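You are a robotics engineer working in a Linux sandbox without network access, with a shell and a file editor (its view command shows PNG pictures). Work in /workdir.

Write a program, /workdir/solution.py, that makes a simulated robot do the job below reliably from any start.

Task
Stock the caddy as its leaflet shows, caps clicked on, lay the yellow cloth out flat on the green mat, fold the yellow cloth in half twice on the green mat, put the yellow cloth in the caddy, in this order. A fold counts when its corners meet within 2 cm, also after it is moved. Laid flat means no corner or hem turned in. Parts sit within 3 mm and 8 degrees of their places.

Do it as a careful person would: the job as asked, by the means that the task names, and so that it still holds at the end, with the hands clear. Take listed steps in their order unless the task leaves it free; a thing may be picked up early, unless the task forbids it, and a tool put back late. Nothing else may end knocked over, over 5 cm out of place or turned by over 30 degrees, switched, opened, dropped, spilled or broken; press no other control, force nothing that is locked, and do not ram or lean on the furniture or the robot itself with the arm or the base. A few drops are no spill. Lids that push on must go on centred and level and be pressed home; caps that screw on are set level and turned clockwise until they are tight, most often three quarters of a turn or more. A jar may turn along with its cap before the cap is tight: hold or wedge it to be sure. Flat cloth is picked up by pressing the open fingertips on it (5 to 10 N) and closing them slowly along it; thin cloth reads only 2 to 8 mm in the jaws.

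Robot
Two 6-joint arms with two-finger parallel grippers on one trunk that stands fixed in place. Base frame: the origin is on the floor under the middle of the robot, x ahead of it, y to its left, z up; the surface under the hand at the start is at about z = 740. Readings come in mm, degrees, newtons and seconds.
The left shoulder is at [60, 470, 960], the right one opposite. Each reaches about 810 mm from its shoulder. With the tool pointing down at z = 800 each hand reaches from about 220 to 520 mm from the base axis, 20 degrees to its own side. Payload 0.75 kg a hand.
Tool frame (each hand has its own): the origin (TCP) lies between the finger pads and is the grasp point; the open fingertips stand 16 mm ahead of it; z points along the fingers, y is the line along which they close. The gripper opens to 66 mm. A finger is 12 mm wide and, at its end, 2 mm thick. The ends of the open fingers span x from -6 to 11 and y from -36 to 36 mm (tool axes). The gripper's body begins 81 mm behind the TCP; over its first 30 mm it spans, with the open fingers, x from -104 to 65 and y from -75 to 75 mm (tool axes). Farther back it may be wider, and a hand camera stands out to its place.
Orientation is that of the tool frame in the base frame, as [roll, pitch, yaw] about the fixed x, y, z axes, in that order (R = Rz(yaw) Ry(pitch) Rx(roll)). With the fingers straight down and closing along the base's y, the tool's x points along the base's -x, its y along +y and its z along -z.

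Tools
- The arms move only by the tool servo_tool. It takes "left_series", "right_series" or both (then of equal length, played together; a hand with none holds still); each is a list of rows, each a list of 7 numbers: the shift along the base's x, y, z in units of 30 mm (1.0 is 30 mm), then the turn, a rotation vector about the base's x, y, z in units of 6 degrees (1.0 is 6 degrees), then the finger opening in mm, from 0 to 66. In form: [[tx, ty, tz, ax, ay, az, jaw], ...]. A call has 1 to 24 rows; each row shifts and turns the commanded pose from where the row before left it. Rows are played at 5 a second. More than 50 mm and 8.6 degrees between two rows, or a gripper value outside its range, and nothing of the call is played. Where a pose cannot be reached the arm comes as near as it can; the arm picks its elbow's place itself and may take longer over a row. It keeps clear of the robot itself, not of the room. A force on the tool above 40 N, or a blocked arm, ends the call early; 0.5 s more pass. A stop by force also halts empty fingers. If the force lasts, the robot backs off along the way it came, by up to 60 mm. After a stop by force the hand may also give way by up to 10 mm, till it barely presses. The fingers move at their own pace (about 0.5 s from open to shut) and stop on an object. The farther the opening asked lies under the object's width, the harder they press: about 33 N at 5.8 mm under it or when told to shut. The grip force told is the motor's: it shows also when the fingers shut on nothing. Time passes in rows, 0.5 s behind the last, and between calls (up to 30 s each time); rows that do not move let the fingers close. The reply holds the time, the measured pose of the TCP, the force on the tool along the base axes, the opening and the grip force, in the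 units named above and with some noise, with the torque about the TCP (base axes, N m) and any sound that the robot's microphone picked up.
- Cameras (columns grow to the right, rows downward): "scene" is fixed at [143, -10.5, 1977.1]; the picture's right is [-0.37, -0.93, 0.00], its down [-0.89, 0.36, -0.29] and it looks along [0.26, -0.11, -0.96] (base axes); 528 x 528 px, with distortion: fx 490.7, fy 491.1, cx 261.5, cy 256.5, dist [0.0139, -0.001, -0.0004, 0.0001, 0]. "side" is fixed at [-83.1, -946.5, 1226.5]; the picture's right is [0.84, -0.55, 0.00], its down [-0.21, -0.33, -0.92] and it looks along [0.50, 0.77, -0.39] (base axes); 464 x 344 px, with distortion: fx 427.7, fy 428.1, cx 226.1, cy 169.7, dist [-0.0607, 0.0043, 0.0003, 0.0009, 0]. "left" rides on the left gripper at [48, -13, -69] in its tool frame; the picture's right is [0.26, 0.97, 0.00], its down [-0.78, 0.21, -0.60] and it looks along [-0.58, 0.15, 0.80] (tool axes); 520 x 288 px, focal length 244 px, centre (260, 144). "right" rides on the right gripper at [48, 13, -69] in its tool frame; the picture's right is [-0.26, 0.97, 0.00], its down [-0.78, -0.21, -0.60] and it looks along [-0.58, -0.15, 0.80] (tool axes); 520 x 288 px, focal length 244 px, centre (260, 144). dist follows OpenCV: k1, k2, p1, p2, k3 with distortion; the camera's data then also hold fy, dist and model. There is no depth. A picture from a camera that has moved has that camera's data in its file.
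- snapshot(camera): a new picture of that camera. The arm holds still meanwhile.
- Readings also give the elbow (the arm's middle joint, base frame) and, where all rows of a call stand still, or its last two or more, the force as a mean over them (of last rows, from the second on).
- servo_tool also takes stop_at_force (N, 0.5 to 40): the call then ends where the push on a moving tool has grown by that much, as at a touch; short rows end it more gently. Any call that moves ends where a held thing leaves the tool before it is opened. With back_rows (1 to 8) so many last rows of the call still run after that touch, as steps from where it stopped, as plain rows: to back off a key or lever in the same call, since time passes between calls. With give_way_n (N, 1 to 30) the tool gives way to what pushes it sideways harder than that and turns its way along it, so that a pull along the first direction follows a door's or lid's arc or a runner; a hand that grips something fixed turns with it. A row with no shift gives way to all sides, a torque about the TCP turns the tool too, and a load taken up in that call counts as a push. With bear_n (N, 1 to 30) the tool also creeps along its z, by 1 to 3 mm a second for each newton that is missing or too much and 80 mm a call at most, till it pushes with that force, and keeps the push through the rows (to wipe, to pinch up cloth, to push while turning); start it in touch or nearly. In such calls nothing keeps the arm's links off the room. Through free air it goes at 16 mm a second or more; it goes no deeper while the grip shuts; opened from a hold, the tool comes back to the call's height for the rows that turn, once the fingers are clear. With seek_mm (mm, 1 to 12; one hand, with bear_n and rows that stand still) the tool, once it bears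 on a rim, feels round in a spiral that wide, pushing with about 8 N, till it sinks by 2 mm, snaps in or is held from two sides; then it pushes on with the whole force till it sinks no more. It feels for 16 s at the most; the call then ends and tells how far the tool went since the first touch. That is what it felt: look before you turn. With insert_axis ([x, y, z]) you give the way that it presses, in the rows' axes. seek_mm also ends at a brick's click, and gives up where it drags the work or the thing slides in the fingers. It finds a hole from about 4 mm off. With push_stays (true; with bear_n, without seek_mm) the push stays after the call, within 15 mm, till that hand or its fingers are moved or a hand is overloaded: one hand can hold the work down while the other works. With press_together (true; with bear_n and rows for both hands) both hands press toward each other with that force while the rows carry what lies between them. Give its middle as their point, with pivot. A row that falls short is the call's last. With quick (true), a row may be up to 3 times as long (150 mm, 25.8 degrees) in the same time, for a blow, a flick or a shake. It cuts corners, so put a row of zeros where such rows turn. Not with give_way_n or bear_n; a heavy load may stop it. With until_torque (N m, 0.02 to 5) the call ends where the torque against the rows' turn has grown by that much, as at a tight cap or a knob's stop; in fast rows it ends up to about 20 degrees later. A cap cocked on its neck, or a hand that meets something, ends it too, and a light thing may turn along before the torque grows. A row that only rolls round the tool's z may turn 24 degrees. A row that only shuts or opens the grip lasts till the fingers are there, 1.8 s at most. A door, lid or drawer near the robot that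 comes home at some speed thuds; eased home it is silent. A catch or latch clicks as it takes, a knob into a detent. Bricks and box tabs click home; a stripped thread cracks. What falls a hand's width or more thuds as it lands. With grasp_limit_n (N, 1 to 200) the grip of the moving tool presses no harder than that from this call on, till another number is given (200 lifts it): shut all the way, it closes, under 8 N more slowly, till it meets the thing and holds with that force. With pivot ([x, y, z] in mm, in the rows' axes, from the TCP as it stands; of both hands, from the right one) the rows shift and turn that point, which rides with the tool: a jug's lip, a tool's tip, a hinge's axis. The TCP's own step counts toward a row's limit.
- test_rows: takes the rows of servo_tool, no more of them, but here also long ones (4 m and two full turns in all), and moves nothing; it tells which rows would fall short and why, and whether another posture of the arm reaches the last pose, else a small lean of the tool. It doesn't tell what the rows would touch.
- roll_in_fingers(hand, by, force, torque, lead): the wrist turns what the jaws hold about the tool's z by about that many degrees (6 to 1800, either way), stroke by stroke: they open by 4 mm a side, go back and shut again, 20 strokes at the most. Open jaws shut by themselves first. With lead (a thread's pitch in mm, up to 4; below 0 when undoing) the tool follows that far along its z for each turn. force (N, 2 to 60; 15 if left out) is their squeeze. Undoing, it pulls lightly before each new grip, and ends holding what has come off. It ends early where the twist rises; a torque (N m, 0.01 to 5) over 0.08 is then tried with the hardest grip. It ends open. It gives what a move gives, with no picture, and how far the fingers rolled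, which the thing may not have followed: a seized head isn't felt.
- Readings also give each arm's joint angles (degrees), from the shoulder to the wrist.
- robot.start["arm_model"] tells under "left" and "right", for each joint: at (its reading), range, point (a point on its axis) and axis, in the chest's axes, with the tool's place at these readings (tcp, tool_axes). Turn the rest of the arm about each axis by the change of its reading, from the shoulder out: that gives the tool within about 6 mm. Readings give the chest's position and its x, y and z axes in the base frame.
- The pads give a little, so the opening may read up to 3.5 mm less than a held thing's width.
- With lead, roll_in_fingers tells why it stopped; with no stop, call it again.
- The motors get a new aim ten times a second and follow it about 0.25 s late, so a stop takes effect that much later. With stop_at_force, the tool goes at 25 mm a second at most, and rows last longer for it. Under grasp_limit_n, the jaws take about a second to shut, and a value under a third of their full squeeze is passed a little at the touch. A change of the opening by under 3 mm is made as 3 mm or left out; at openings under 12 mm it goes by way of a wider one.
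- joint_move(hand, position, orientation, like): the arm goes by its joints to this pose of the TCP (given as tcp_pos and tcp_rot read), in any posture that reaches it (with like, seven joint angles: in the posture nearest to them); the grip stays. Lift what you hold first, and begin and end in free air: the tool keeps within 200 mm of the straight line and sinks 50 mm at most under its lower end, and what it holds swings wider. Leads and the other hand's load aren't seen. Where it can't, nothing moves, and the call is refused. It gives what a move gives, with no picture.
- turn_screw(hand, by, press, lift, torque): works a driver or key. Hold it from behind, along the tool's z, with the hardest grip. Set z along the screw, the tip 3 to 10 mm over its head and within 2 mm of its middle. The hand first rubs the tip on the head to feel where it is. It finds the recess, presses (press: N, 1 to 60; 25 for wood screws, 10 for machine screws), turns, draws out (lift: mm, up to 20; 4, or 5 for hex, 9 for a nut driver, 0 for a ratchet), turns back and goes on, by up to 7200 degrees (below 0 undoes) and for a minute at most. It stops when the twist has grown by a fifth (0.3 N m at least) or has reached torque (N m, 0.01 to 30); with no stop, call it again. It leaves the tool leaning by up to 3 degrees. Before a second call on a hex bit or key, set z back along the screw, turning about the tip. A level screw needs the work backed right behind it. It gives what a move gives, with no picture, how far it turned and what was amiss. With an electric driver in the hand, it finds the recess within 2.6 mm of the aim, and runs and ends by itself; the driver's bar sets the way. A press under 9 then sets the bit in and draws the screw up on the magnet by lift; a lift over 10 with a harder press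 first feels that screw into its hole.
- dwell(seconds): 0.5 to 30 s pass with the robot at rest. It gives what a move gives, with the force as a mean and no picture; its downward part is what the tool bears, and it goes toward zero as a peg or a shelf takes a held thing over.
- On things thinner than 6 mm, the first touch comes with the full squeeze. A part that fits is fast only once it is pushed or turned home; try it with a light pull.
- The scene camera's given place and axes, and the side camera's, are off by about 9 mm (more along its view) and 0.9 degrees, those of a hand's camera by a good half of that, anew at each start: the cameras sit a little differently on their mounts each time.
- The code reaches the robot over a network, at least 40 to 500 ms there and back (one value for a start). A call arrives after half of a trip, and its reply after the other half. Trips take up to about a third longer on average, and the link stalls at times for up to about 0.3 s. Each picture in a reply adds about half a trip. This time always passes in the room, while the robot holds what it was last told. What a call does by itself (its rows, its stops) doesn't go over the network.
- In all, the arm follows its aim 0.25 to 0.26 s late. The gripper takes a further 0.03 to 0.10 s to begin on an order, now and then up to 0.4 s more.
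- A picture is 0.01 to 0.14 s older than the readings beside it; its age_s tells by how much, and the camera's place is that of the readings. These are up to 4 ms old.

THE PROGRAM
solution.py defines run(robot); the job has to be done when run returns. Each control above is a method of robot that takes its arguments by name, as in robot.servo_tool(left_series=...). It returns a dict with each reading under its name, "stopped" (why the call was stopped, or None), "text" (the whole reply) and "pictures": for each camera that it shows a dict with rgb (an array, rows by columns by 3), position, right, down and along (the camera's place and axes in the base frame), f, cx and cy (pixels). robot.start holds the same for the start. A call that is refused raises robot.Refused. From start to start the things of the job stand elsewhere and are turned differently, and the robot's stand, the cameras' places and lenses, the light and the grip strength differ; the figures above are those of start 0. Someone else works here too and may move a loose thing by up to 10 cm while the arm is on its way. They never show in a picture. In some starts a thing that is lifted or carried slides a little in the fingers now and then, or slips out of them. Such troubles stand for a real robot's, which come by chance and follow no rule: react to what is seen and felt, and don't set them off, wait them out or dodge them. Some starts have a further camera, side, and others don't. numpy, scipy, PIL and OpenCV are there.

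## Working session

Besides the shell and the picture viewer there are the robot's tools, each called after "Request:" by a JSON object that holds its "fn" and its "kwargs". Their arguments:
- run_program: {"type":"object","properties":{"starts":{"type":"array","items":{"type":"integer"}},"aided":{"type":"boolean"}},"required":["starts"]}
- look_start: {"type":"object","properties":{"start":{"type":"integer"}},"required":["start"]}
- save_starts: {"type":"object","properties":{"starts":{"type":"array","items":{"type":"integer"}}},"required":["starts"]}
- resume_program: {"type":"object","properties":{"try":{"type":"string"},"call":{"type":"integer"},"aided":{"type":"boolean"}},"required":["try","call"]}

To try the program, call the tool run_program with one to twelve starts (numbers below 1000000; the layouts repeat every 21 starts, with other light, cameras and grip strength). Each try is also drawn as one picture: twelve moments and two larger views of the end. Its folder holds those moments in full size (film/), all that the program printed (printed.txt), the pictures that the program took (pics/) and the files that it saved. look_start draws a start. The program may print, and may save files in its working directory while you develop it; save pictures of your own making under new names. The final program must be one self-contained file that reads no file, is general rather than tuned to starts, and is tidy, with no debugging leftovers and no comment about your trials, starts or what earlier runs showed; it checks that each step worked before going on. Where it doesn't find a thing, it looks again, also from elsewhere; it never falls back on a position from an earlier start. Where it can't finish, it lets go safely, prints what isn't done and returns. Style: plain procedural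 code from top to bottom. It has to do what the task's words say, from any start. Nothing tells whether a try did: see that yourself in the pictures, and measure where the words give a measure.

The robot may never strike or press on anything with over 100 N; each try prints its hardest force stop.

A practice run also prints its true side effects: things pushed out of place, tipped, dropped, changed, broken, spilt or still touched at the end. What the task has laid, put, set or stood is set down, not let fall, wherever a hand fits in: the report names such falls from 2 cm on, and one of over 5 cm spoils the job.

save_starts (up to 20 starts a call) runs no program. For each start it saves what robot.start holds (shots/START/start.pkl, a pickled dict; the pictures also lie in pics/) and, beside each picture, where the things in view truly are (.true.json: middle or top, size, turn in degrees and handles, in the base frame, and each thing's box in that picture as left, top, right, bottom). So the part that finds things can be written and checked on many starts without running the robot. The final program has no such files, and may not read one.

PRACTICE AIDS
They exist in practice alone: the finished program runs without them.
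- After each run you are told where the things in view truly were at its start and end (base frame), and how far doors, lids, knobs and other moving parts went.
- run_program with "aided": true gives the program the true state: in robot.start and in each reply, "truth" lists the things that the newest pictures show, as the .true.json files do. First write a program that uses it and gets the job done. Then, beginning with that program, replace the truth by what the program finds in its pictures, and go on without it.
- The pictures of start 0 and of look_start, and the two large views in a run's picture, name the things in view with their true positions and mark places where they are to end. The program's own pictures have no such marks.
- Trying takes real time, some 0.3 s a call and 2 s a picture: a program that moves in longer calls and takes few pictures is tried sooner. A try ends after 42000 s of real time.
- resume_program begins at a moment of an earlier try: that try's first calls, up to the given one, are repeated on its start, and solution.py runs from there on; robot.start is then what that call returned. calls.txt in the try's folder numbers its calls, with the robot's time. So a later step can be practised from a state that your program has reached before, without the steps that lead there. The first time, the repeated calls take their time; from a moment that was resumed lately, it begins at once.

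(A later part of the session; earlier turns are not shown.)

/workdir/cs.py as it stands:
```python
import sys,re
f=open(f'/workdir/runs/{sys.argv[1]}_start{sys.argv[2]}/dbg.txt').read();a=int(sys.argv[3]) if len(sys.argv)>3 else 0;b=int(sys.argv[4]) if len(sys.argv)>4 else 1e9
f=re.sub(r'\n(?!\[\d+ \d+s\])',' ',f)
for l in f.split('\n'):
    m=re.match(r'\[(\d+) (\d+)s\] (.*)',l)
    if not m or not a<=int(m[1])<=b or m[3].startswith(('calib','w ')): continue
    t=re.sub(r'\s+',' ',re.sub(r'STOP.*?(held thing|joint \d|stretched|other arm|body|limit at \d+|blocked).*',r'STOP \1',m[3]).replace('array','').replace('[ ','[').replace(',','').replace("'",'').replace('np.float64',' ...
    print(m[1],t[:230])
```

```bash
cd /workdir && cat src/fold.py
```

```text
# ---------------------------------------------------------------- spreading the cloth

TOP_OPENING = 46.0


def top_grip(hand, depth, tip, azimuth, turns):
    """The cost and pose of the best pinch near a tip with both fingers well on the cloth, which takes its top layer."""
    places, options = tip + grid(*[np.arange(-90, 91, 3)] * 2, 0), []
    for by in turns:
        ends = [side * TOP_OPENING / 2 * towards(azimuth + by + 90) for side in (-1, 1)]
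        costs = np.linalg.norm(places - tip, axis=1) + sum(4 * np.maximum(0, 12 - depth(places + end)) for end in ends)
        cost, lean = stance(hand, [places[costs.argmin()]], azimuth + by)
        options.append((cost + abs(by) / 5 + (costs.min() - 45) / 3, tip_pose(places[costs.argmin()], azimuth + by, lean)))
    return min(options, key=lambda option: option[0])


def hem_grip(hand, corner, along, outward):
    """The cost and pose of a pinch across a hem near its corner, with one finger just off the cloth."""
    place = corner + 22 * along - 19 * outward
    cost, lean = stance(hand, [place], heading(along))
    return cost, tip_pose(place, heading(along), lean)


def tip_costs(outline, avoided):
    """The outline's tips: index, cost, and how nearly each lies at a place that is to be avoided (0 to 1)."""
    return [(i, cost + 40 * (outline[i, 0] < S["front"] + 6),
             max((ramp(np.linalg.norm((outline[i] - place)[:2]), 105, 75) for place in avoided), default=0))
            for i, cost in tips_of(outline)]


def likely_hems(outline, avoided):
    """Pairs of tips, anticlockwise, the likeliest ends of a hem first: cost, both places, and if each is a clean corner."""
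    tips, pairs = tip_costs(outline, avoided), []
    for a, cost_a, stale_a in tips:
        for b, cost_b, stale_b in tips:
            line = outline[b] - outline[a]
            length = np.linalg.norm(line)
            if 165 < length < SIDE + 18:
                off = np.cross(np.roll(outline, -a, 0)[:(b - a) % len(outline)] - outline[a], line)[:, 2] / length
                unlike_hem = min(0.7 * off.max() - 0.15 * off.min(), 60) + 0.15 * abs(SIDE - length)
                cost = 1.4 * min(cost_a, cost_b) + 0.6 * max(cost_a, cost_b) + 60 * stale_a * stale_b + 14 * (stale_a + stale_b)
                pairs.append((cost + unlike_hem, outline[a], outline[b], (cost_a < 14, cost_b < 14)))
    return sorted(pairs, key=lambda pair: pair[0])


def best_pair(chart, avoided):
    """Grips for both hands at the ends of a hem, or None.

    Gives the poses; for each hand at a clean corner the way into the cloth; and whether the hem lies bare and straight."""
    depth, lowest, best = depth_map(chart), 260, None
    for cost, a, b, clean in likely_hems(outline_of(chart), avoided)[:8]:
        outward = np.cross(unit(b - a), UP)
        bare = area_of(chart) > 0.78 and cost < 25 and abs(np.linalg.norm(b - a) - SIDE) < 14
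        for order in (1, -1):
            tips = dict(zip(HANDS, (a, b)[::order]))
            along = unit(tips["right"] - tips["left"])
            if cost < lowest and along[1] < 0.2:
                grips = {hand: hem_grip(hand, tips[hand], side * along, outward) if bare else
                         top_grip(hand, depth, tips[hand], heading(side * along), range(-60, 61, 15))
                         for hand, side in LEFTWARD.items()}
                efforts, poses = [grip[0] for grip in grips.values()], {hand: grip[1] for hand, grip in grips.items()}
                if cost + sum(efforts) / 2 < lowest and max(efforts) < 150 and hands_apart(poses) > 58:
                    inward = {hand: -outward for hand, corner in zip(HANDS, clean[::order]) if corner and not bare}
                    lowest, best = cost + sum(efforts) / 2, (poses, inward, bare)
    dbg("  hem", round(lowest), best and (best[2], list(best[1])))
    return best


def best_tip(chart, avoided):
    """The hand and pose for the tip of the cloth that is best taken by one hand."""
    outline, depth, options = outline_of(chart), depth_map(chart), []
    for i, cost, stale in tip_costs(outline, avoided):
        for hand in HANDS:
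            effort, pose = top_grip(hand, depth, outline[i], radial(hand, outline[i]), range(-80, 81, 20))
            options.append((cost + 30 * stale + 0.7 * effort + 60 * (hand == "right"), hand, pose))
    return min(options, key=lambda option: option[0])[1:]


def take_tips(poses, inward, opening):
    """Pinches the cloth at these poses. Where a corner lies double, the upper layer is pushed back and the lower taken."""
    if not touch_down(poses, 6):
        return False
    close_on_cloth(poses)
    for hand, pose in poses.items():
        if hand in inward and TWO_LAYERS < reading(hand, "gripper_width") < 5:
            let_go([hand], rise=15)
            still([hand], [0, 0])
            drag({hand: pose}, {hand: 85 * inward[hand]}, 4)
            lift_off([hand], 40)
            go(hand, shifted(pose, 40 * UP), jaw=opening)
        elif not holds(hand):
            let_go([hand], opening, 5)
        if not holds(hand):
            pinch({hand: pose}, 8)
    return all(holds(hand) for hand in poses)


def trail_out(hand):
    """Lifts the cloth by the tip that one hand holds and trails it out on the mat beside the caddy."""
    tip, R = tip_of(hand), tool_pose(hand)[1]
    start = on_mat(125, max(165, -80 - S["caddy"][1]))
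    if hand == "left":
        path = [place for place, _ in trail(start + 363 * towards(72), towards(72), 330)]
    else:
        path = [start + [60, 30, 220], start + [30, 90, 35]]
    poses = [carried(hand, place, tool_frame(radial(hand, place), 0)) for place in path]
    return go(hand, carried(hand, tip + 70 * UP, R), carried(hand, at(tip, TABLE + 220), R), *poses, step=32) and holds(hand)


def laying_way(direction, half):
    """The stations that lay the cloth out along a direction, within reach and clear of the stocked caddy, or None."""
    for travel in (145, 130, 115, 100):
        for aside in int(max(281, 146 + half)) + np.arange(0, 40, 8):
            way = [line_poses(place, 0, half) for place, _ in trail(on_mat(195 + travel * direction[0], aside), direction, 250)]
            p, R = way[-1]["right"]
            if R[2, 2] < -0.75 and clearance(GRIPPER @ R.T + p) > 11:
                return way
    return None


def lay_out(middle, taut):
    """Lifts the cloth with both hands and lays it out, the held edge first. Returns the way it went, or None."""
    line, yaw, half = held_line()
    away = (line - middle) @ towards(yaw) > 0
    shift = on_mat(175, 285) - line
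    if not carry([line_poses(line + 60 * UP, yaw, half)]
                 + [line_poses(line + share * shift + (100 + 230 * share**0.6) * UP, yaw * (1 - share), half)
                    for share in np.linspace(0.2, 1, 5)]):
        return None
    if not taut:
        stretch()
        half = held_line()[2]
    direction = towards(0 if away and half < SIDE / 2 and laying_way(towards(0), half) else 180)
    way = laying_way(direction, half)
    return direction if way and carry(way, 26) and all(holds(hand) for hand in HANDS) else None


def smooth(corners, direction):
    """Draws the cloth against a direction by the two corners on that side, which pulls out the hem opposite."""
    pair = sorted(sorted(corners, key=lambda corner: corner @ direction)[:2], key=lambda corner: -corner[1])
    across, strokes = unit(pair[0] - pair[1]), {}
    for (hand, side), corner in zip(LEFTWARD.items(), pair):
        start = corner + 24 * direction - 22 * side * across
        strokes[hand] = start, start - 55 * direction + 10 * side * across
    slide(strokes)


def lift_and_lay(views, middle, chart, avoided, one_handed):
    """Takes the cloth by a hem, or else by one tip, and lays it down more open.

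    Returns the places to keep off next time, and the direction in which it was laid if both hands did so."""
    poses, inward, bare = not one_handed and best_pair(chart, avoided) or (dict([best_tip(chart, avoided)]), {}, False)
    opening = PINCH_OPENING if bare else TOP_OPENING
    dbg("  grips", [(h, (p + R @ FINGERTIP).round()[:2], round(heading(-R[:, 0]))) for h, (p, R) in poses.items()])
    swing({hand: PARKED[hand] for hand in HANDS if hand not in poses})
    if not hover(poses, opening):
        return avoided + [pose[0] for pose in poses.values()], None
    if has_moved(views, middle, poses):
        return [], None
    if not take_tips(poses, inward, opening):
        missed = [pose[0] for hand, pose in poses.items() if not holds(hand)]
        let_go(poses)
        return avoided + missed, None
    direction = lay_out(middle, bare) if len(poses) == 2 else None
    if direction is None and not (len(poses) == 1 and trail_out(*poses)):
        dbg("fold: dropped", [reading(h, "gripper_width") for h in HANDS])
        set_down(poses)
        return [], None
    held = [tip_of(hand) for hand in poses]
    let_go(poses)
    return held, direction


def out_of_square(corners):
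    return abs(np.linalg.norm(corners[0] - corners[2]) - np.linalg.norm(corners[1] - corners[3]))


def take_out_of_caddy(middle):
    """Pinches the cloth where it lies in the caddy, and puts it back on the mat."""
    place = from_caddy(TRAY_MIDDLE + np.clip(to_caddy(middle) - TRAY_MIDDLE, -55, 55) * [1, 1, 0]) + 8 * UP
    poses = {"right": tip_pose(place, S["caddy"][2], 10)}
    swing({"left": PARKED["left"]})
    if hover(poses, OPEN) and pinch(poses):
        go("right", shifted(tool_pose("right"), 230 * UP))
        trail_out("right")
    set_down(poses)


def spread_cloth():
    """Lays the cloth out flat. Returns its corners, with the views that show them."""
    avoided, direction, strokes, misses, near_misses = S.pop("spine", []), None, 0, 0, 0
    for attempt in range(S["rounds"]):
        views, middle = find_cloth()
        chart = cloth_chart(views, middle, FLAT)
        area, (corners, flaw) = area_of(chart), rectangle_of(outline_of(chart))
        shortfall, leeway = SIDE - sides_of(corners).min(), min(near_misses, 6)
        report("see %d" % attempt); dbg("  area", round(area, 2), "flaw", round(flaw, 1), sides_of(corners).round())
        if flaw < 6.5 + 0.4 * leeway and shortfall < 3 + 1.3 * leeway and out_of_square(corners) < 16 + leeway:
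            if np.abs(middle - on_mat(185, 285)).max() < 75:
                return corners, views
        near_misses += area > 0.94
        if direction is not None and shortfall < 70 and area > (0.74, 0.9, 0.95, 2)[strokes]:
            smooth(corners, direction * (-1)**strokes)
            strokes += 1
        elif (np.abs(to_caddy(middle)[:2]) < CADDY_HIGH[:2] + 10).all():
            take_out_of_caddy(middle)
        else:
            misses = 0 if area > 0.58 else misses + 1
            chart = chart if area > 0.78 else cloth_chart(views, middle, HEAPED)
            heaped = area < 0.36 and not avoided
            avoided, direction = lift_and_lay(views, middle, chart, avoided, heaped or misses % 6 == 5)
            strokes = 0
    raise Stuck("the cloth could not be laid out flat")


# ---------------------------------------------------------------- folding the cloth and putting it away

def side_of(corners, azimuth):
    """The middle of the side that faces an azimuth, and the direction from there into the cloth."""
    middles = (corners + np.roll(corners, -1, 0)) / 2
    i = np.argmax(middles @ towards(azimuth))
    return middles[i], unit(middles[i - 2] - middles[i])


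def see_folded(folds):
    """Looks at the cloth. Returns its corners and the views if it lies folded so many times with its edges flush."""
    views, middle = find_cloth()
    corners, flaw = rectangle_of(outline_of(cloth_chart(views, middle, (2 + 4 * folds,))))
    sides = np.sort(sides_of(corners)) - SIDE / np.array([2, 2, folds, folds])
    report("FOLD%d" % folds); dbg("  area", 0, "flaw", round(flaw, 1), sides_of(corners).round(), corners[:, :2].round().tolist())
    slack = S["slack"][folds]
    if folds == 1:
        flush = flaw < 9 + slack and -4.5 - slack < sides.min() and sides[1] < 6 + slack and sides[3] < 11 + slack
    else:
        flush = flaw < 11 + slack and -12 - slack < sides.min() and sides.max() < 12 + slack
    return (corners, views) if flush else None


def ready(poses, opening, corners, views):
    """Brings these hands over their poses. True if they have got there and the cloth still lies where it was seen."""
    swing({hand: PARKED[hand] for hand in HANDS if hand not in poses})
    return hover(poses, opening) and not has_moved(views, corners.mean(0), poses)


def fold_first(corners, views):
    """Pinches the middles of both side hems, so that the halves hang together, and lays them down. True if laid."""
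    poses = {}
    for hand, side in LEFTWARD.items():
        edge, inward = side_of(corners, 90 * side)
        place = edge + 14 * inward + 1.5 * towards(0)
        poses[hand] = tip_pose(place, heading(inward), stance(hand, [place], heading(inward))[1])
    if not ready(poses, PINCH_OPENING, corners, views):
        return False
    if not pinch(poses):
        let_go(HANDS)
        return False
    line, yaw, half = held_line()
    end = at([S["front"] + 50, max(120, S["caddy"][1] + 290)], TABLE)
    way = [line_poses(place, 0, half + 1, tilt) for place, tilt in trail(end, towards(180), 125, 20, 70)]
    laid = (carry([line_poses(line + height * UP, yaw, half + 1) for height in (80, 165)] + way[:1], 24)
            and carry(way[1:], 20) and all(holds(hand) for hand in HANDS))
    shots()
    if laid:
        S["spine"] = [tip_of(hand) for hand in HANDS]
        let_go(HANDS)
    else:
        set_down(HANDS)
    return laid


def fold_second(corners, views):
    """Pinches the strip's right end across both hems, and turns it over onto the left end. True if turned."""
    (end, along), far = side_of(corners, -90), side_of(corners, 90)[0]
    azimuth = heading(along) - 90
    cost, lean = stance("left", [end + 19 * along], azimuth)
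    poses = {"left": tip_pose(end + 19 * along, azimuth, lean)}
    if cost > 150 or not ready(poses, PINCH_OPENING, corners, views):
        return False
    before = hem_reach(far, along)
    if not (touch_down(poses, 7) and close_on_cloth(poses, S["asym"] * along) and reading("left", "gripper_width") > TWO_LAYERS):
        let_go(poses)
        return False
    drawn = hem_reach(far, along) - before
    drawn = np.nanmedian(drawn) if np.isfinite(drawn).sum() > 2 else -12
    tip = at(tip_of("left"), TABLE)
    free = (far - tip) @ along + drawn - 2
    travel = free - (SIDE - free - 5)
    report("pinched"); dbg("  drawn", round(drawn, 1), "free", round(free, 1), "travel", round(travel, 1), "lean", lean, (tip - end).round(1))
    arc = [carried("left", tip + share * travel * along + height * UP, turn(tilt * np.cross(UP, along)) @ poses["left"][1])
           for share, height, tilt in ((0.08, 40, 10), (0.28, 72, 25), (0.5, 80, 40), (0.72, 66, 50), (0.9, 38, 50), (1, 18, 50))]
    if not (go("left", *arc, step=18) and holds("left")):
        set_down(poses)
        return False
    shots(); report("over"); dbg("  tip", tip_of("left") - tip - travel * along)
    still(["left"], [8, 14, 14])
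    go("left", shifted(tool_pose("left"), 55 * along), step=12)
    lift_off(poses)
    return True


def tilted(azimuth, tilt):
    """Fingers one above the other, tilted from straight down towards an azimuth, with the motor to the right of it."""
    return turn(tilt * towards(azimuth - 90)) @ tool_frame(azimuth - 90, 0)


def scoop(corners, views):
    """Slides the right hand's lower finger under the folded edge and takes all four layers. True if it holds them."""
    edge, inward = side_of(corners, -90)
    lower = FINGERTIP + [0, -OPEN / 2, 0]
    for S["askew"] in (0, -8, -16, -24):
        R = tilted(heading(inward) + S["askew"], 48)
        if strain("right", pose_with(lower, edge + 30 * inward, R)) < 100:
            break
    poses = {"right": pose_with(lower, edge - 14 * inward, R)}
    p = poses["right"][0]
    dbg("  scoop", S["askew"], strain("right", shifted(poses["right"], 30 * inward)), wrist_span("right", poses["right"]), clearance(GRIPPER @ R.T + p))
    if clearance(GRIPPER @ R.T + p) < 4 or not ready(poses, OPEN, corners, views):
        return False
    if touch_down(poses, 3):
        for _ in range(2):
            p, R = tool_pose("right")
            go("right", (p + (edge + 24 * inward - p - R @ lower) * [1, 1, 0], R), step=8, push=-3 * UP)
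        dbg("  scooped", tool_pose("right")[0] + tool_pose("right")[1] @ lower - edge); look("right")
        if close_on_cloth(poses) and reading("right", "gripper_width") > TWO_LAYERS:
            return True
    let_go(poses)
    return False


def draw_into_caddy():
    """Trails the held pad over the caddy's wall and lays it on the floor inside. True if it was held to the end."""
    caddy, score = search_caddy(look("scene"), S["caddy"], 120)
    dbg("  caddy", caddy - S["caddy"], round(score, 2))
    if score > 0.7 and np.linalg.norm((caddy - S["caddy"])[:2]) > 14:
        S["caddy"] = caddy
    tip, azimuth = tip_of("right"), S["caddy"][2] + 90
    start = to_caddy(tip)[1]
    stations = [(tip - 25 * towards(azimuth) + 25 * UP, 48)] + [
        (from_caddy(np.array([TRAY_MIDDLE[0], y, height])), tilt)
        for y, height, tilt in ((min(start - 110, 150), 80, 48), (10, 80, 42), (-25, 62, 36), (-50, 38, 30), (-60, 26, 30))]
    way = [carried("right", place, turn(-10 * towards(azimuth) * (i > 1)) @ tilted(azimuth + S["askew"], tilt))
           for i, (place, tilt) in enumerate(stations)]
    done = go("right", *way[:2], step=20)
    shots(); report("hang")
    done = done and go("right", *way[2:], step=16) and holds("right")
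    shots(); report("laid"); dbg("  tip", to_caddy(tip_of("right")))
    if done:
        let_go(["right"], 24)
    else:
        set_down(["right"])
    return done


def lies_in_caddy(corners):
    return (np.abs(to_caddy(corners) - TRAY_MIDDLE)[:, :2] < [106, 102]).all()


def put_in_caddy(corners, views):
    return lies_in_caddy(corners) or scoop(corners, views) and draw_into_caddy()


def again_until(step, seen, look_again):
    """Tries a step on the cloth as it was seen, and while it fails, on the cloth as it is seen anew. True if it worked."""
    for _ in range(3):
        if not seen or step(*seen):
            return bool(seen)
        seen = look_again()
    return False


def stow_cloth():
    """Lays the cloth flat, folds it twice and puts it in the caddy; begins anew if a fold turns out askew."""
    for attempt in range(5):
        S["slack"] = S["slacks"](attempt)
        if (again_until(fold_first, spread_cloth(), spread_cloth)
                and again_until(fold_second, see_folded(1), lambda: see_folded(1))
                and again_until(put_in_caddy, see_folded(2), lambda: see_folded(2))):
            seen = see_folded(2)
            if seen and lies_in_caddy(seen[0]):
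                return
        dbg("fold: AGAIN")
    raise Stuck("the cloth could not be folded neatly and put in the caddy")
```

```bash
cd /workdir && cat src/motion.py src/main.py exp/g1.py exp/g2.py exp/cl.py
```

```text
# ---------------------------------------------------------------- moving the arms

PLAY = np.array([0.05, 0.55, 0.45, 0.15, 0.15, 0.0])  # how far each joint trails its command through friction
STIFFNESS = np.array([5.0, 5, 4, 2.5, 2, 2.5])  # N m for each degree that a joint is held back


class Stuck(Exception):
    """The step at hand cannot be carried on."""


def call(tool, **arguments):
    try:
        reply = getattr(S["robot"], tool)(**arguments)
    except S["robot"].Refused as refusal:
        raise Stuck(f"{tool} was refused: {refusal}")
    if "time" in reply:
        S["reading"] = reply
    return reply


def reading(hand, name):
    return S["reading"][f"{hand}_{name}"]


def read_joints(hand):
    mirror = 1 if hand == "right" else -1
    return np.delete(reading(hand, "joint angles"), 2) * np.array([mirror, 1, 1, mirror, 1, mirror])


def tool_pose(hand):
    """Where the tool truly is: the readings with the calibration applied."""
    q, model = read_joints(hand), S["model"][hand]
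    p, R = chain(hand, q + model[:6])[2]
    return p + model[6:9] + reading(hand, "tcp_pos") - chain(hand, q)[2][0], R


def true_joints(hand):
    return joints_at(hand, tool_pose(hand), read_joints(hand))


def joints_at(hand, pose, near=None):
    return joints_for(hand, (pose[0] - S["model"][hand][6:9], pose[1]), near)


def wrist_span(hand, pose):
    return np.linalg.norm(pose[0] - HAND_LENGTH * pose[1][:, 2] - SHOULDER[hand] - S["model"][hand][6:9])


def reachable(hand, pose):
    return within_limits(hand, joints_at(hand, pose))


def command_for(hand, q):
    """The pose to ask for so that the joints stand at q, against their friction and the push that is wanted."""
    axes, points, (tcp, _) = chain(hand, q)
    give = np.cross(axes, tcp - points) @ S["push"][hand] / 1000 / STIFFNESS
    return chain(hand, q - S["model"][hand][:6] + PLAY * S["play"][hand] + give)[2]


def rows_for(hand, joints, push=None):
    """Rows that lead a hand from where it is through these joint angles, building up a push (N) on the way."""
    q, rows = true_joints(hand), []
    last = command_for(hand, q)
    pushes = np.linspace(S["push"][hand], np.zeros(3) if push is None else push, len(joints) + 1)[1:]
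    for goal, S["push"][hand] in zip(joints, pushes):
        S["play"][hand] = np.clip(S["play"][hand] + (goal - q) / 0.15, -1, 1)
        q, pose = goal, command_for(hand, goal)
        rows.append(np.r_[(pose[0] - last[0]) / 30, turn_vector(pose[1] @ last[1].T) / 6, S["jaw"][hand]])
        last = pose
    return np.array(rows)


def send(rows, **options):
    """Plays rows for one hand or both. True if all of them ran."""
    count = len(next(iter(rows.values())))
    split = {hand: [] for hand in rows}
    for i in range(count):
        parts = max(int(max(np.linalg.norm(r[i, :3]) * 30 / 49, np.linalg.norm(r[i, 3:6]) * 6 / 8.4)) + 1
                    for r in rows.values())
        for hand, r in rows.items():
            split[hand] += [[float(v) for v in (*(r[i, :6] / parts), r[i, 6])]] * parts
    for first in range(0, len(next(iter(split.values()))), 24):
        series = {hand + "_series": r[first:first + 24] for hand, r in split.items()}
        reply = call("servo_tool", **series, **options)
        S["sounds"] += " ".join(str(value) for key, value in reply.items() if "sound" in key or "heard" in key)
        if reply["stopped"] or any("out of reach" in key for key in reply):
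            dbg("STOP", reply["stopped"], [(k, v) for k, v in reply.items() if "out of reach" in k])
            for hand in rows:
                S["play"][hand], S["push"][hand] = np.zeros(6), np.zeros(3)
            return False
    return True


def steps_between(a, b, step):
    turned = np.linalg.norm(turn_vector(b[1] @ a[1].T))
    return int(max(np.linalg.norm(b[0] - a[0]) / step, turned / min(7.0, step / 3))) + 1


def follow(paths, step=38.0, jaws=None, rest=0, push=None, **options):
    """Moves hands in straight lines through their lists of poses, in time with each other, then rests for some rows."""
    S["jaw"].update(jaws or {})
    last = {hand: tool_pose(hand) for hand in paths}
    joints = {hand: [true_joints(hand)] for hand in paths}
    for goals in zip(*paths.values()):
        goals = dict(zip(paths, goals))
        count = max(steps_between(last[hand], goals[hand], step) for hand in paths)
        for hand in paths:
            for k in range(1, count + 1):
                joints[hand].append(joints_at(hand, blend(last[hand], goals[hand], k / count), joints[hand][-1]))
        last = goals
    return send({hand: rows_for(hand, q[1:] + q[-1:] * rest, push) for hand, q in joints.items()}, **options)


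def go(hand, *poses, jaw=None, **options):
    return follow({hand: poses}, jaws=None if jaw is None else {hand: jaw}, **options)


def sweep(goals):
    """Moves hands by their joints, straight from where these stand to where they must. True if all rows ran."""
    ends = {hand: (true_joints(hand), joints_at(hand, pose)) for hand, pose in goals.items()}
    count = 1
    for hand, (a, b) in ends.items():
        way = [chain(hand, a + (b - a) * s)[2] for s in np.linspace(0, 1, 7)]
        count = max(count, int(6 * max(max(np.linalg.norm(v[0] - u[0]) / 44,
                                           np.linalg.norm(turn_vector(v[1] @ u[1].T)) / 7.8)
                                       for u, v in zip(way, way[1:]))) + 1)
    shares = np.arange(1, count + 1)[:, None] / count
    return send({hand: rows_for(hand, a + (b - a) * shares) for hand, (a, b) in ends.items()})


def swing(goals, jaw=None):
    """Moves hands through free air by their joints, which also unwinds the wrists. True if they have got there."""
    def astray(hand):
        return np.abs(true_joints(hand) - joints_at(hand, goals[hand])).max()

    if jaw is not None:
        S["jaw"].update({hand: jaw for hand in goals})
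    if goals and not sweep(goals):
        for hand in [*goals, *goals]:
            if astray(hand) > 4:
                sweep({hand: goals[hand]})
    for hand in goals:
        if astray(hand) > 25:
            q = joints_at(hand, goals[hand]) - S["model"][hand][:6]
            p, R = chain(hand, q)[2]
            mirror = 1 if hand == "right" else -1
            like = np.insert(q * np.array([mirror, 1, 1, mirror, 1, mirror]), 2, 0.0)
            try:
                call("joint_move", hand=hand, position=p.tolist(), like=like.tolist(),
                     orientation=Rotation.from_matrix(R).as_euler("xyz", degrees=True).tolist())
            except Stuck:
                return False
    return all(astray(hand) < 8 for hand in goals)


def press(hands, force):
    """Has hands that touch something bear straight down on it with this force, without sliding."""
    return send({hand: rows_for(hand, [true_joints(hand)] * 3, -force * UP) for hand in hands})


def still(hands, jaws, **options):
    """Rows that only work the fingers, one for each opening in `jaws`."""
    for hand in hands:
        S["jaw"][hand] = jaws[-1]
    return send({hand: np.c_[np.zeros((len(jaws), 6)), jaws] for hand in hands}, **options)


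def shifted(pose, by):
    return pose[0] + by, pose[1]


def pose_with(point, place, R):
    """The pose that brings a point given in the tool's frame to a place."""
    return place - R @ point, R


# ---------------------------------------------------------------- the job

def prepare():
    """Finds the caddy, calibrates both arms and the scene camera on it, and finds the parts."""
    swing(PARKED, OPEN)
    S["caddy"], views = search_caddy(look("scene"))[0], []
    for hand in ("right", "left"):
        for _ in range(3):
            seen, fitting = calibrate(hand, hand == "right")
            if fitting >= 3:
                break
        if fitting < 2:
            raise Stuck("the caddy was not found")
        views += seen + survey(hand)
        swing({hand: PARKED[hand]})
    S["leaflet"] = S["caddy"][0] + 158
    learn_scene()
    note_parts(views)


def run(robot):
    begin(robot)
    try:
        prepare()
        for name in PROFILES:
            stock(name)
        rise("right", 930)
        stow_cloth()
        print("The caddy is stocked, and the cloth lies folded in it.")
    except Stuck as problem:
        left_over = [name for name in PROFILES if name not in S["seated"]] + ["cloth"]
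        print(f"Not finished: {problem}. Still to be put in the caddy: {', '.join(left_over)}.")
    try:
        for hand in HANDS:
            rise(hand, 930)
        swing(PARKED, OPEN)
    except Stuck as problem:
        print(f"The hands could not be drawn back: {problem}.")
NAMES=dict(bottle='blue spray bottle',tube='swab tube',brush='yellow dusting brush',puffer='red air puffer',cap='orange spray cap',lid='green swab lid')
KNOWN={}
def remember():
    for t in LOG.truth or []: KNOWN[t['name']]=t
def true_off(name):
    t,c=true(NAMES[name]),true('white cleaning')
    if t and c: return (np.array(t['centre'])-c['centre'])[:2]-HOLES[CLOSES.get(name,name)],t['centre'][2]-height_of(name)/2-740-SEAT_HEIGHT[name],t.get('tilt')
def W(p):
    return from_caddy(np.array(p,float)-at(KNOWN['c0'],TABLE),KNOWN['caddy0'])
def report(tag):
    remember(); c=KNOWN.get('yellow cloth')
    if c and 'c0' in KNOWN: dbg(tag,W(c['own_corners']).round().astype(int).tolist(),c['lies_open'],c['top_z'],[reading(h,'gripper_width') for h in HANDS])
    else: dbg(tag,[[0,0,740]],0,740)
def shots():
    look('scene')
    try: look('side')
    except Stuck: pass
def setup(robot):
    begin(robot); remember(); prepare(); remember()
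    if 'white cleaning caddy' in KNOWN: KNOWN['c0']=KNOWN['white cleaning caddy']['centre'][:2]; KNOWN['caddy0']=S['caddy'].copy()
def run(robot):
    setup(robot)
    k=int(robot.start['left_tcp_pos'][0]*10)%2
    S.update(rounds=13, asym=(0,22)[k], slacks=lambda a:{1:(1.5,99,99,99,99)[a],2:99}); print('asym',S['asym'])
    for name in PROFILES:
        try: stock(name)
        except Stuck as e: print(e)
        dbg("DONE", name, true_off(name))
    rise("right", 930); print('stocked',S['seated'])
    try: stow_cloth(); print('stowed')
    except Stuck as e: print(e)
    swing(PARKED,OPEN); look_from('right', viewpoint('right', from_caddy(np.array([-29., 0, 10])), 10, 25, 380)); report('END')
NAMES=dict(bottle='blue spray bottle',tube='swab tube',brush='yellow dusting brush',puffer='red air puffer',cap='orange spray cap',lid='green swab lid')
KNOWN={}
def true_off(name): return None
def remember():
    for t in LOG.truth or []: KNOWN[t['name']]=t
def W(p):
    return from_caddy(np.array(p,float)-at(KNOWN['c0'],TABLE))
def corners():
    remember(); return W(KNOWN['yellow cloth']['own_corners'])
def report(tag):
    remember(); c=KNOWN['yellow cloth']
    dbg(tag,corners().round().astype(int).tolist(),c['lies_open'],c['top_z'],[reading(h,'gripper_width') for h in HANDS],{k:v for k,v in c.items() if k not in ('name','centre','corners','top_z','own_corners','lies_open','box')} or '')
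def quick_prepare(robot,clear=True):
    begin(robot); S.update(feet={},seated=[]); remember()
    e=TAB[str([int(v) for v in KNOWN['yellow cloth']['centre'][:2]])]; KNOWN.update(e['things']); KNOWN['start']=e['start']
    KNOWN['c0']=KNOWN['white cleaning caddy']['centre'][:2]; S['caddy']=np.array(e['caddy'])
    for h in HANDS: S['model'][h]=np.array(e[h][0]); S['gain'][h]=np.array(e[h][1])
    S['leaflet']=S['caddy'][0]+158; swing(PARKED,OPEN)
    if not clear: return
    k=0
    for n,full in NAMES.items():
        if full in KNOWN and KNOWN[full]['centre'][1]>KNOWN['c0'][1]+60:
            f=at(W(KNOWN[full]['centre']),TABLE); az=radial('right',f)
            lean=next(l for l in range(0,50,5) if strain('right',shifted(grip_pose(n,f,az,l),110*UP))<100)
            g=grip_pose(n,f,az,lean); rise('right',900); swing({'right':(at(g[0],900),g[1])},OPEN); descend('right',g,(30,0)); still(['right'],[0]); rise('right',930)
            swing({'right':(np.array([480,S['caddy'][1]-230,900.]),tool_frame(0,0))}); still(['right'],[OPEN]); k+=1
    rise('right',930); swing(PARKED,OPEN)
def lean_for(hand,places,az,least=0):
    return next((l for l in range(least,60,3) if all(strain(hand,tip_pose(p,az,l))<100 and np.linalg.norm(tip_pose(p,az,l)[0]-HAND_LENGTH*tool_frame(az,l)[:,2]-SHOULDER[hand])<585 for p in places)),45)
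def shots():
    look('scene')
    try: look('side')
    except Stuck: pass
def overview(cy):
    swing(PARKED,OPEN); shots()
    look_from('left',viewpoint('left',np.array([430,cy,TABLE]),-45,-15,480)); swing({'left':PARKED['left']})
def release(hands,up=60):
    still(hands,[25]); follow({h:[shifted(tool_pose(h),up*UP)] for h in hands})
```

```bash
cd /workdir && ls runs | tail -14; cat cq.py; cat fz.py; cat two.sh; cat ov.py
```

```text
030_start6
031_start6
032_start23
032_start24
032_start25
032_start29
032_start30
032_start31
032_start32
032_start33
032_start34
032_start38
032_start39
032_start41
import sys,re,subprocess
for st in sys.argv[2:]:
    out=subprocess.run(['python3','cs.py',sys.argv[1],st],capture_output=True,text=True).stdout.split('\n')
    print('== start',st); line=''
    for l in out:
        m=re.match(r'(\d+) (see \d+|gave up|FOLD\d|END|hang|laid) (\[\[.*\]\]) ([\d.]+) ([\d.]+)',l)
        if m:
            if line: print(line)
            z=[int(c.split()[2])-740 for c in m[3].strip('[]').split('|')]
            line=f'{m[1]} {m[2]} {m[4]} top{float(m[5])-740:.0f} '+(str(z) if m[2].startswith(('see','gave')) else m[3])
        elif ' area ' in l: line+=' fl'+l.split()[4]
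        elif ' hem ' in l: line+=' hem '+'/'.join(l.split()[2:4])
        elif ' pinch ' in l: line+=' '+' '.join(a[0].upper()+b for a,b in re.findall(r'(left|right) \(\[.*?\]\) ([\d.]+)',l))
        elif ' slid ' in l: line+=' slid'
        elif 'STOP' in l and 'held thing' not in l: line+=' STOP'
        elif 'stretched' in l: line+=' str'+l.split()[-1]
        elif ' lost ' in l and l.split()[-1]!='0': line+=' lost'+l.split()[-1]
        elif ' width ' in l or 'transfer' in l or 'fold' in l: line+=' '+' '.join(l.split()[1:])
    print(line)
# fz.py RUN START:from:to ... : zoomed views (all cams) centred on the true cloth, with true corners
from offl import *
import sys,os
ims=[];lab=[];cams=os.environ.get('CAMS','left,right,side').split(',');half=float(os.environ.get('HALF',150))
for spec in sys.argv[2:]:
    st,a,b=map(int,spec.split(':'))
    V,K=views_of(f'runs/{sys.argv[1]}_start{st}',cams,a,b)
    for v in V:
        c=[t for t in v['truth'] or [] if t['name']=='yellow cloth']
        if not c: continue
        Wd=lambda p:from_caddy(np.array(p)-at(K['c0'],TABLE))
        q=Wd(c[0]['centre']);d=(q-v['t'])@v['R'][:,2];u=project(v,q);s=-1 if v['name'] in HANDS else 1
        h=half*v['f'][0]/max(d,170);k=s*125/h;M=np.array([[k,0,125-u[0]*k],[0,k,125-u[1]*k]]);im=cv2.warpAffine(v['rgb'],M,(250,250),flags=cv2.INTER_CUBIC)
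        if v['name']!='side':
            for i,p in enumerate(Wd(c[0]['own_corners'])):
                e=M@[*project(v,p),1];dots(im,e,(255,0,0),2)
                if abs(e).max()<999: cv2.putText(im,str(i),(int(e[0])+3,int(e[1])-3),0,0.45,(0,0,255),1)
        ims.append(im);lab.append(f"{st} n{v['n']} {v['name'][0]}")
montage(ims,'v/a.jpg',cols=6,labels=lab)
#!/bin/sh
# two.sh "RUN START:a:b" "RUN START:a:b" ... : fz.py for several runs, stacked -> v/a.jpg
cd /workdir; i=0; for a in "$@"; do python3 fz.py $a; cp v/a.jpg /tmp/p$i.jpg; i=$((i+1)); done
python3 -c "
import cv2,numpy as np
I=[cv2.imread(f'/tmp/p{k}.jpg') for k in range($i)];w=max(i.shape[1] for i in I)
cv2.imwrite('v/a.jpg',np.vstack([np.pad(i,((0,0),(0,w-i.shape[1]),(0,0))) for i in I]))"
# ov.py RUN START[:from:to] ... : top-down orthophotos (env CAM, default left), with true corners -> v/a.jpg
from offl import *
import sys,os
cam=os.environ.get('CAM','left');ims=[];lab=[];st=float(os.environ.get('MM',2.0))
for spec in sys.argv[2:]:
    s0,a,b=(list(map(int,spec.split(':')))+[1,10**9])[:3]
    V,K=views_of(f'runs/{sys.argv[1]}_start{s0}',[cam],a,b)
    for v in V:
        if cam in HANDS and v['t'][2]<1060: continue
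        c=[t for t in v['truth'] or [] if t['name']=='yellow cloth']
        m=on_plane(v,np.array([260.,160.]),748) if cam in HANDS else np.array([430,S['caddy'][1]+280,748.]);cs=[]
        if c: cs=from_caddy(np.array(c[0]['own_corners'])-at(K['c0'],TABLE));m=from_caddy(np.array(c[0]['centre'])-at(K['c0'],TABLE))
        s=(np.arange(220)-110)*st;X,Y=np.meshgrid(m[0]-s,m[1]-s,indexing='ij')
        P=np.dstack([X,Y,np.full_like(X,748)]);im=cv2.remap(v['rgb'],project(v,P).astype(np.float32),None,cv2.INTER_CUBIC)
        g=im.astype(np.float32);L=g[...,0];y=(g[...,0]>g[...,2]*1.5)&(g[...,0]>g[...,1])
        if y.sum()>100:
            lo,hi=np.percentile(L[y],(1,99.5));g[y]=(np.clip((L[y]-lo)/(hi-lo+1e-3),0,1)[:,None]*0.75+0.25)*[255,225,90]
        im=np.ascontiguousarray(g.astype(np.uint8))
        for i,q in enumerate(cs):
            e=on_plane(v,project(v,q),748);u=((m[1]-e[1])/st+110,(m[0]-e[0])/st+110);dots(im,u,(255,0,0),2);cv2.putText(im,str(i),(int(u[0])+3,int(u[1])-3),0,0.45,(0,0,255),1)
        ims.append(im);lab.append(f"{s0} n{v['n']}")
montage(ims,'v/a.jpg',cols=int(os.environ.get('COLS',8)),labels=lab)
```

```bash
cd /workdir && python3 cs.py 032 25 | tail -52 | cut -c1-260; echo; python3 cs.py 032 41 | tail -50 | cut -c1-260
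```

```text
641 grips [(left ([497. 265.]) -157) (right ([399. 38.]) 53)]
644 lost 0
650 pinch [(left ([495.7 261.4 739.9]) 2.1) (right ([402. 38.4 741.4]) 7.0)]
653 stretched 1 254
662 see 6 [[283 177 743|336 -92 753|312 -208 741|415 -16 759]] 0.41 772.0 [66.0 66.0]
662 area 0.41 flaw 76.4 [130. 315. 159. 373.]
662 hem 260 None
662 grips [(left ([325. -176.]) -50)]
665 lost 0
671 pinch [(left ([335.2 -170.4 745.2]) 2.3)]
681 see 7 [[319 4 762|411 105 741|497 263 749|310 101 754]] 0.31 780.0 [66.0 66.0]
681 area 0.31 flaw 55.5 [124. 314. 99. 329.]
681 hem 75 (np.False_ [left])
681 grips [(left ([461. 273.]) -74) (right ([340. 79.]) 46)]
684 lost 0
690 pinch [(left ([461.2 275.8 740.1]) 3.4) (right ([345.3 78.1 741.3]) 10.4)]
699 slid [(left ([3.6 10.9 -16.4]))]
707 pinch [(left ([459.9 271.6 738. ]) 0.0)]
715 see 8 [[321 -4 761|414 105 741|544 188 741|310 95 751]] 0.31 772.0 [66.0 65.8]
715 area 0.31 flaw 73.3 [141. 300. 118. 269.]
715 grips [(left ([353. 11.]) -61)]
718 lost 0
724 pinch [(left ([362.8 16.7 743.2]) 10.9)]
734 see 9 [[486 283 757|458 124 765|414 -20 741|352 233 741]] 0.35 775.0 [66.0 65.8]
734 area 0.36 flaw 32.6 [137. 335. 168. 199.]
734 hem 51 (np.False_ [left])
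734 grips [(left ([489. 271.]) -105) (right ([421. 22.]) 45)]
737 lost 0
743 pinch [(left ([487.7 270.9 741.7]) 16.4) (right ([419.2 21.6 739.6]) 5.7)]
751 stretched 6 336
760 see 10 [[299 263 752|347 9 746|324 -33 746|384 96 754]] 0.3 808.0 [66.0 65.5]
760 area 0.29 flaw 58.0 [145. 267. 101. 284.]
760 hem 260 None
760 grips [(left ([359. 91.]) -49)]
763 lost 0
769 pinch [(left ([352.4 84.3 741.1]) 0.0)]
778 pinch [(left ([351.6 82.2 741. ]) 0.0)]
786 see 11 [[299 265 752|347 8 747|327 -36 745|398 104 751]] 0.3 808.0 [65.8 65.5]
786 area 0.3 flaw 67.8 [156. 271. 114. 280.]
786 hem 260 None
786 grips [(left ([317. 18.]) -62)]
789 lost 0
795 pinch [(left ([304. 9.6 742. ]) 3.1)]
805 see 12 [[389 5 748|444 106 752|559 271 749|414 72 745]] 0.36 773.0 [66.0 65.5]
805 area 0.36 flaw 51.7 [159. 320. 112. 268.]
805 hem 63 (np.False_ [left])
805 grips [(left ([514. 279.]) -113) (right ([432. 65.]) 67)]
808 lost 0
813 STOP held thing
814 pinch [(left ([514.7 278.7 741.1]) 2.6) (right ([433.6 64.6 740.7]) 3.1)]
822 stretched 6 303
829 END [[270 -150 744|334 4 754|348 204 741|306 -65 755]] 0.3 775.0 [66.0 65.8]

616 see 6 [[372 84 741|488 264 782|414 104 741|412 -10 762]] 0.37 782.0 [65.9 65.6]
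616 area 0.38 flaw 40.3 [140. 315. 102. 307.]
616 hem 88 (np.False_ [])
616 grips [(left ([476. 265.]) -61) (right ([469. 43.]) 89)]
619 lost 0
625 pinch [(left ([475.6 262.3 742.3]) 6.5) (right ([473.1 43.3 746. ]) 2.7)]
631 stretched 4 261
640 see 7 [[416 60 750|620 177 776|482 -27 752|559 -154 762]] 0.51 776.0 [65.9 65.6]
640 area 0.54 flaw 81.1 [169. 342. 217. 274.]
640 hem 71 (np.False_ [left])
640 grips [(left ([587. 130.]) -92) (right ([451. 38.]) 28)]
643 lost 0
649 pinch [(left ([588.4 125.4 744.1]) 2.7) (right ([451.7 43.2 745.6]) 3.2)]
652 stretched 1 162
661 see 8 [[280 -83 741|270 154 746|485 80 750|492 -34 763]] 0.55 780.0 [65.6 65.6]
661 area 0.56 flaw 27.3 [239. 195. 238. 230.]
661 hem 260 None
661 grips [(left ([479. 125.]) -36)]
664 lost 40
670 pinch [(left ([477.3 122.3 741.7]) 4.6)]
680 see 9 [[474 -22 765|357 52 745|543 265 741|513 105 762]] 0.41 785.0 [65.9 65.6]
680 area 0.4 flaw 25.8 [163. 289. 110. 266.]
680 hem 58 (np.False_ [right])
680 grips [(left ([509. 264.]) -104) (right ([454. 27.]) 76)]
683 lost 0
689 pinch [(left ([510.1 259.3 741. ]) 7.0) (right ([449.6 34. 745.8]) 3.5)]
698 slid [(right ([19.3 -8. -12.7]))]
706 pinch [(right ([460.6 23.8 743.9]) 0.0)]
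714 see 10 [[365 -11 763|348 60 745|540 272 741|495 108 763]] 0.38 775.0 [65.9 65.9]
714 area 0.37 flaw 58.7 [138. 316. 135. 260.]
714 hem 52 (np.False_ [left right])
714 grips [(left ([506. 266.]) -136) (right ([351. 98.]) 44)]
717 lost 0
723 pinch [(left ([507.5 265.4 741. ]) 4.1) (right ([356.1 98. 747.1]) 3.5)]
732 slid [(left ([6. 11.7 -14.4]))]
740 pinch [(left ([505.7 265.1 739.5]) 0.0)]
749 slid [(right ([-15.9 12.6 -13.3]))]
757 pinch [(right ([360.2 94.1 745.9]) 2.2)]
765 see 11 [[409 -54 746|343 39 741|576 216 743|515 84 763]] 0.38 769.0 [65.9 65.9]
765 area 0.38 flaw 41.4 [129. 310. 114. 283.]
765 grips [(left ([357. 80.]) -56)]
768 lost 0
774 pinch [(left ([353.3 73.1 741.6]) 2.7)]
784 see 12 [[423 97 756|477 239 758|420 80 763|469 -38 741]] 0.45 776.0 [65.6 65.9]
784 area 0.47 flaw 31.9 [138. 278. 236. 211.]
784 hem 260 None
784 grips [(left ([491. -10.]) -51)]
787 lost 0
793 pinch [(left ([490.6 -10.1 742.4]) 2.4)]
801 END [[438 48 750|409 16 741|475 148 777|496 258 749]] 0.39 777.0 [65.9 65.9]
```

```bash
cd /workdir && CAMS=left,right,side,scene HALF=190 python3 fz.py 032 25:476:546
```

```text
(no output)
```

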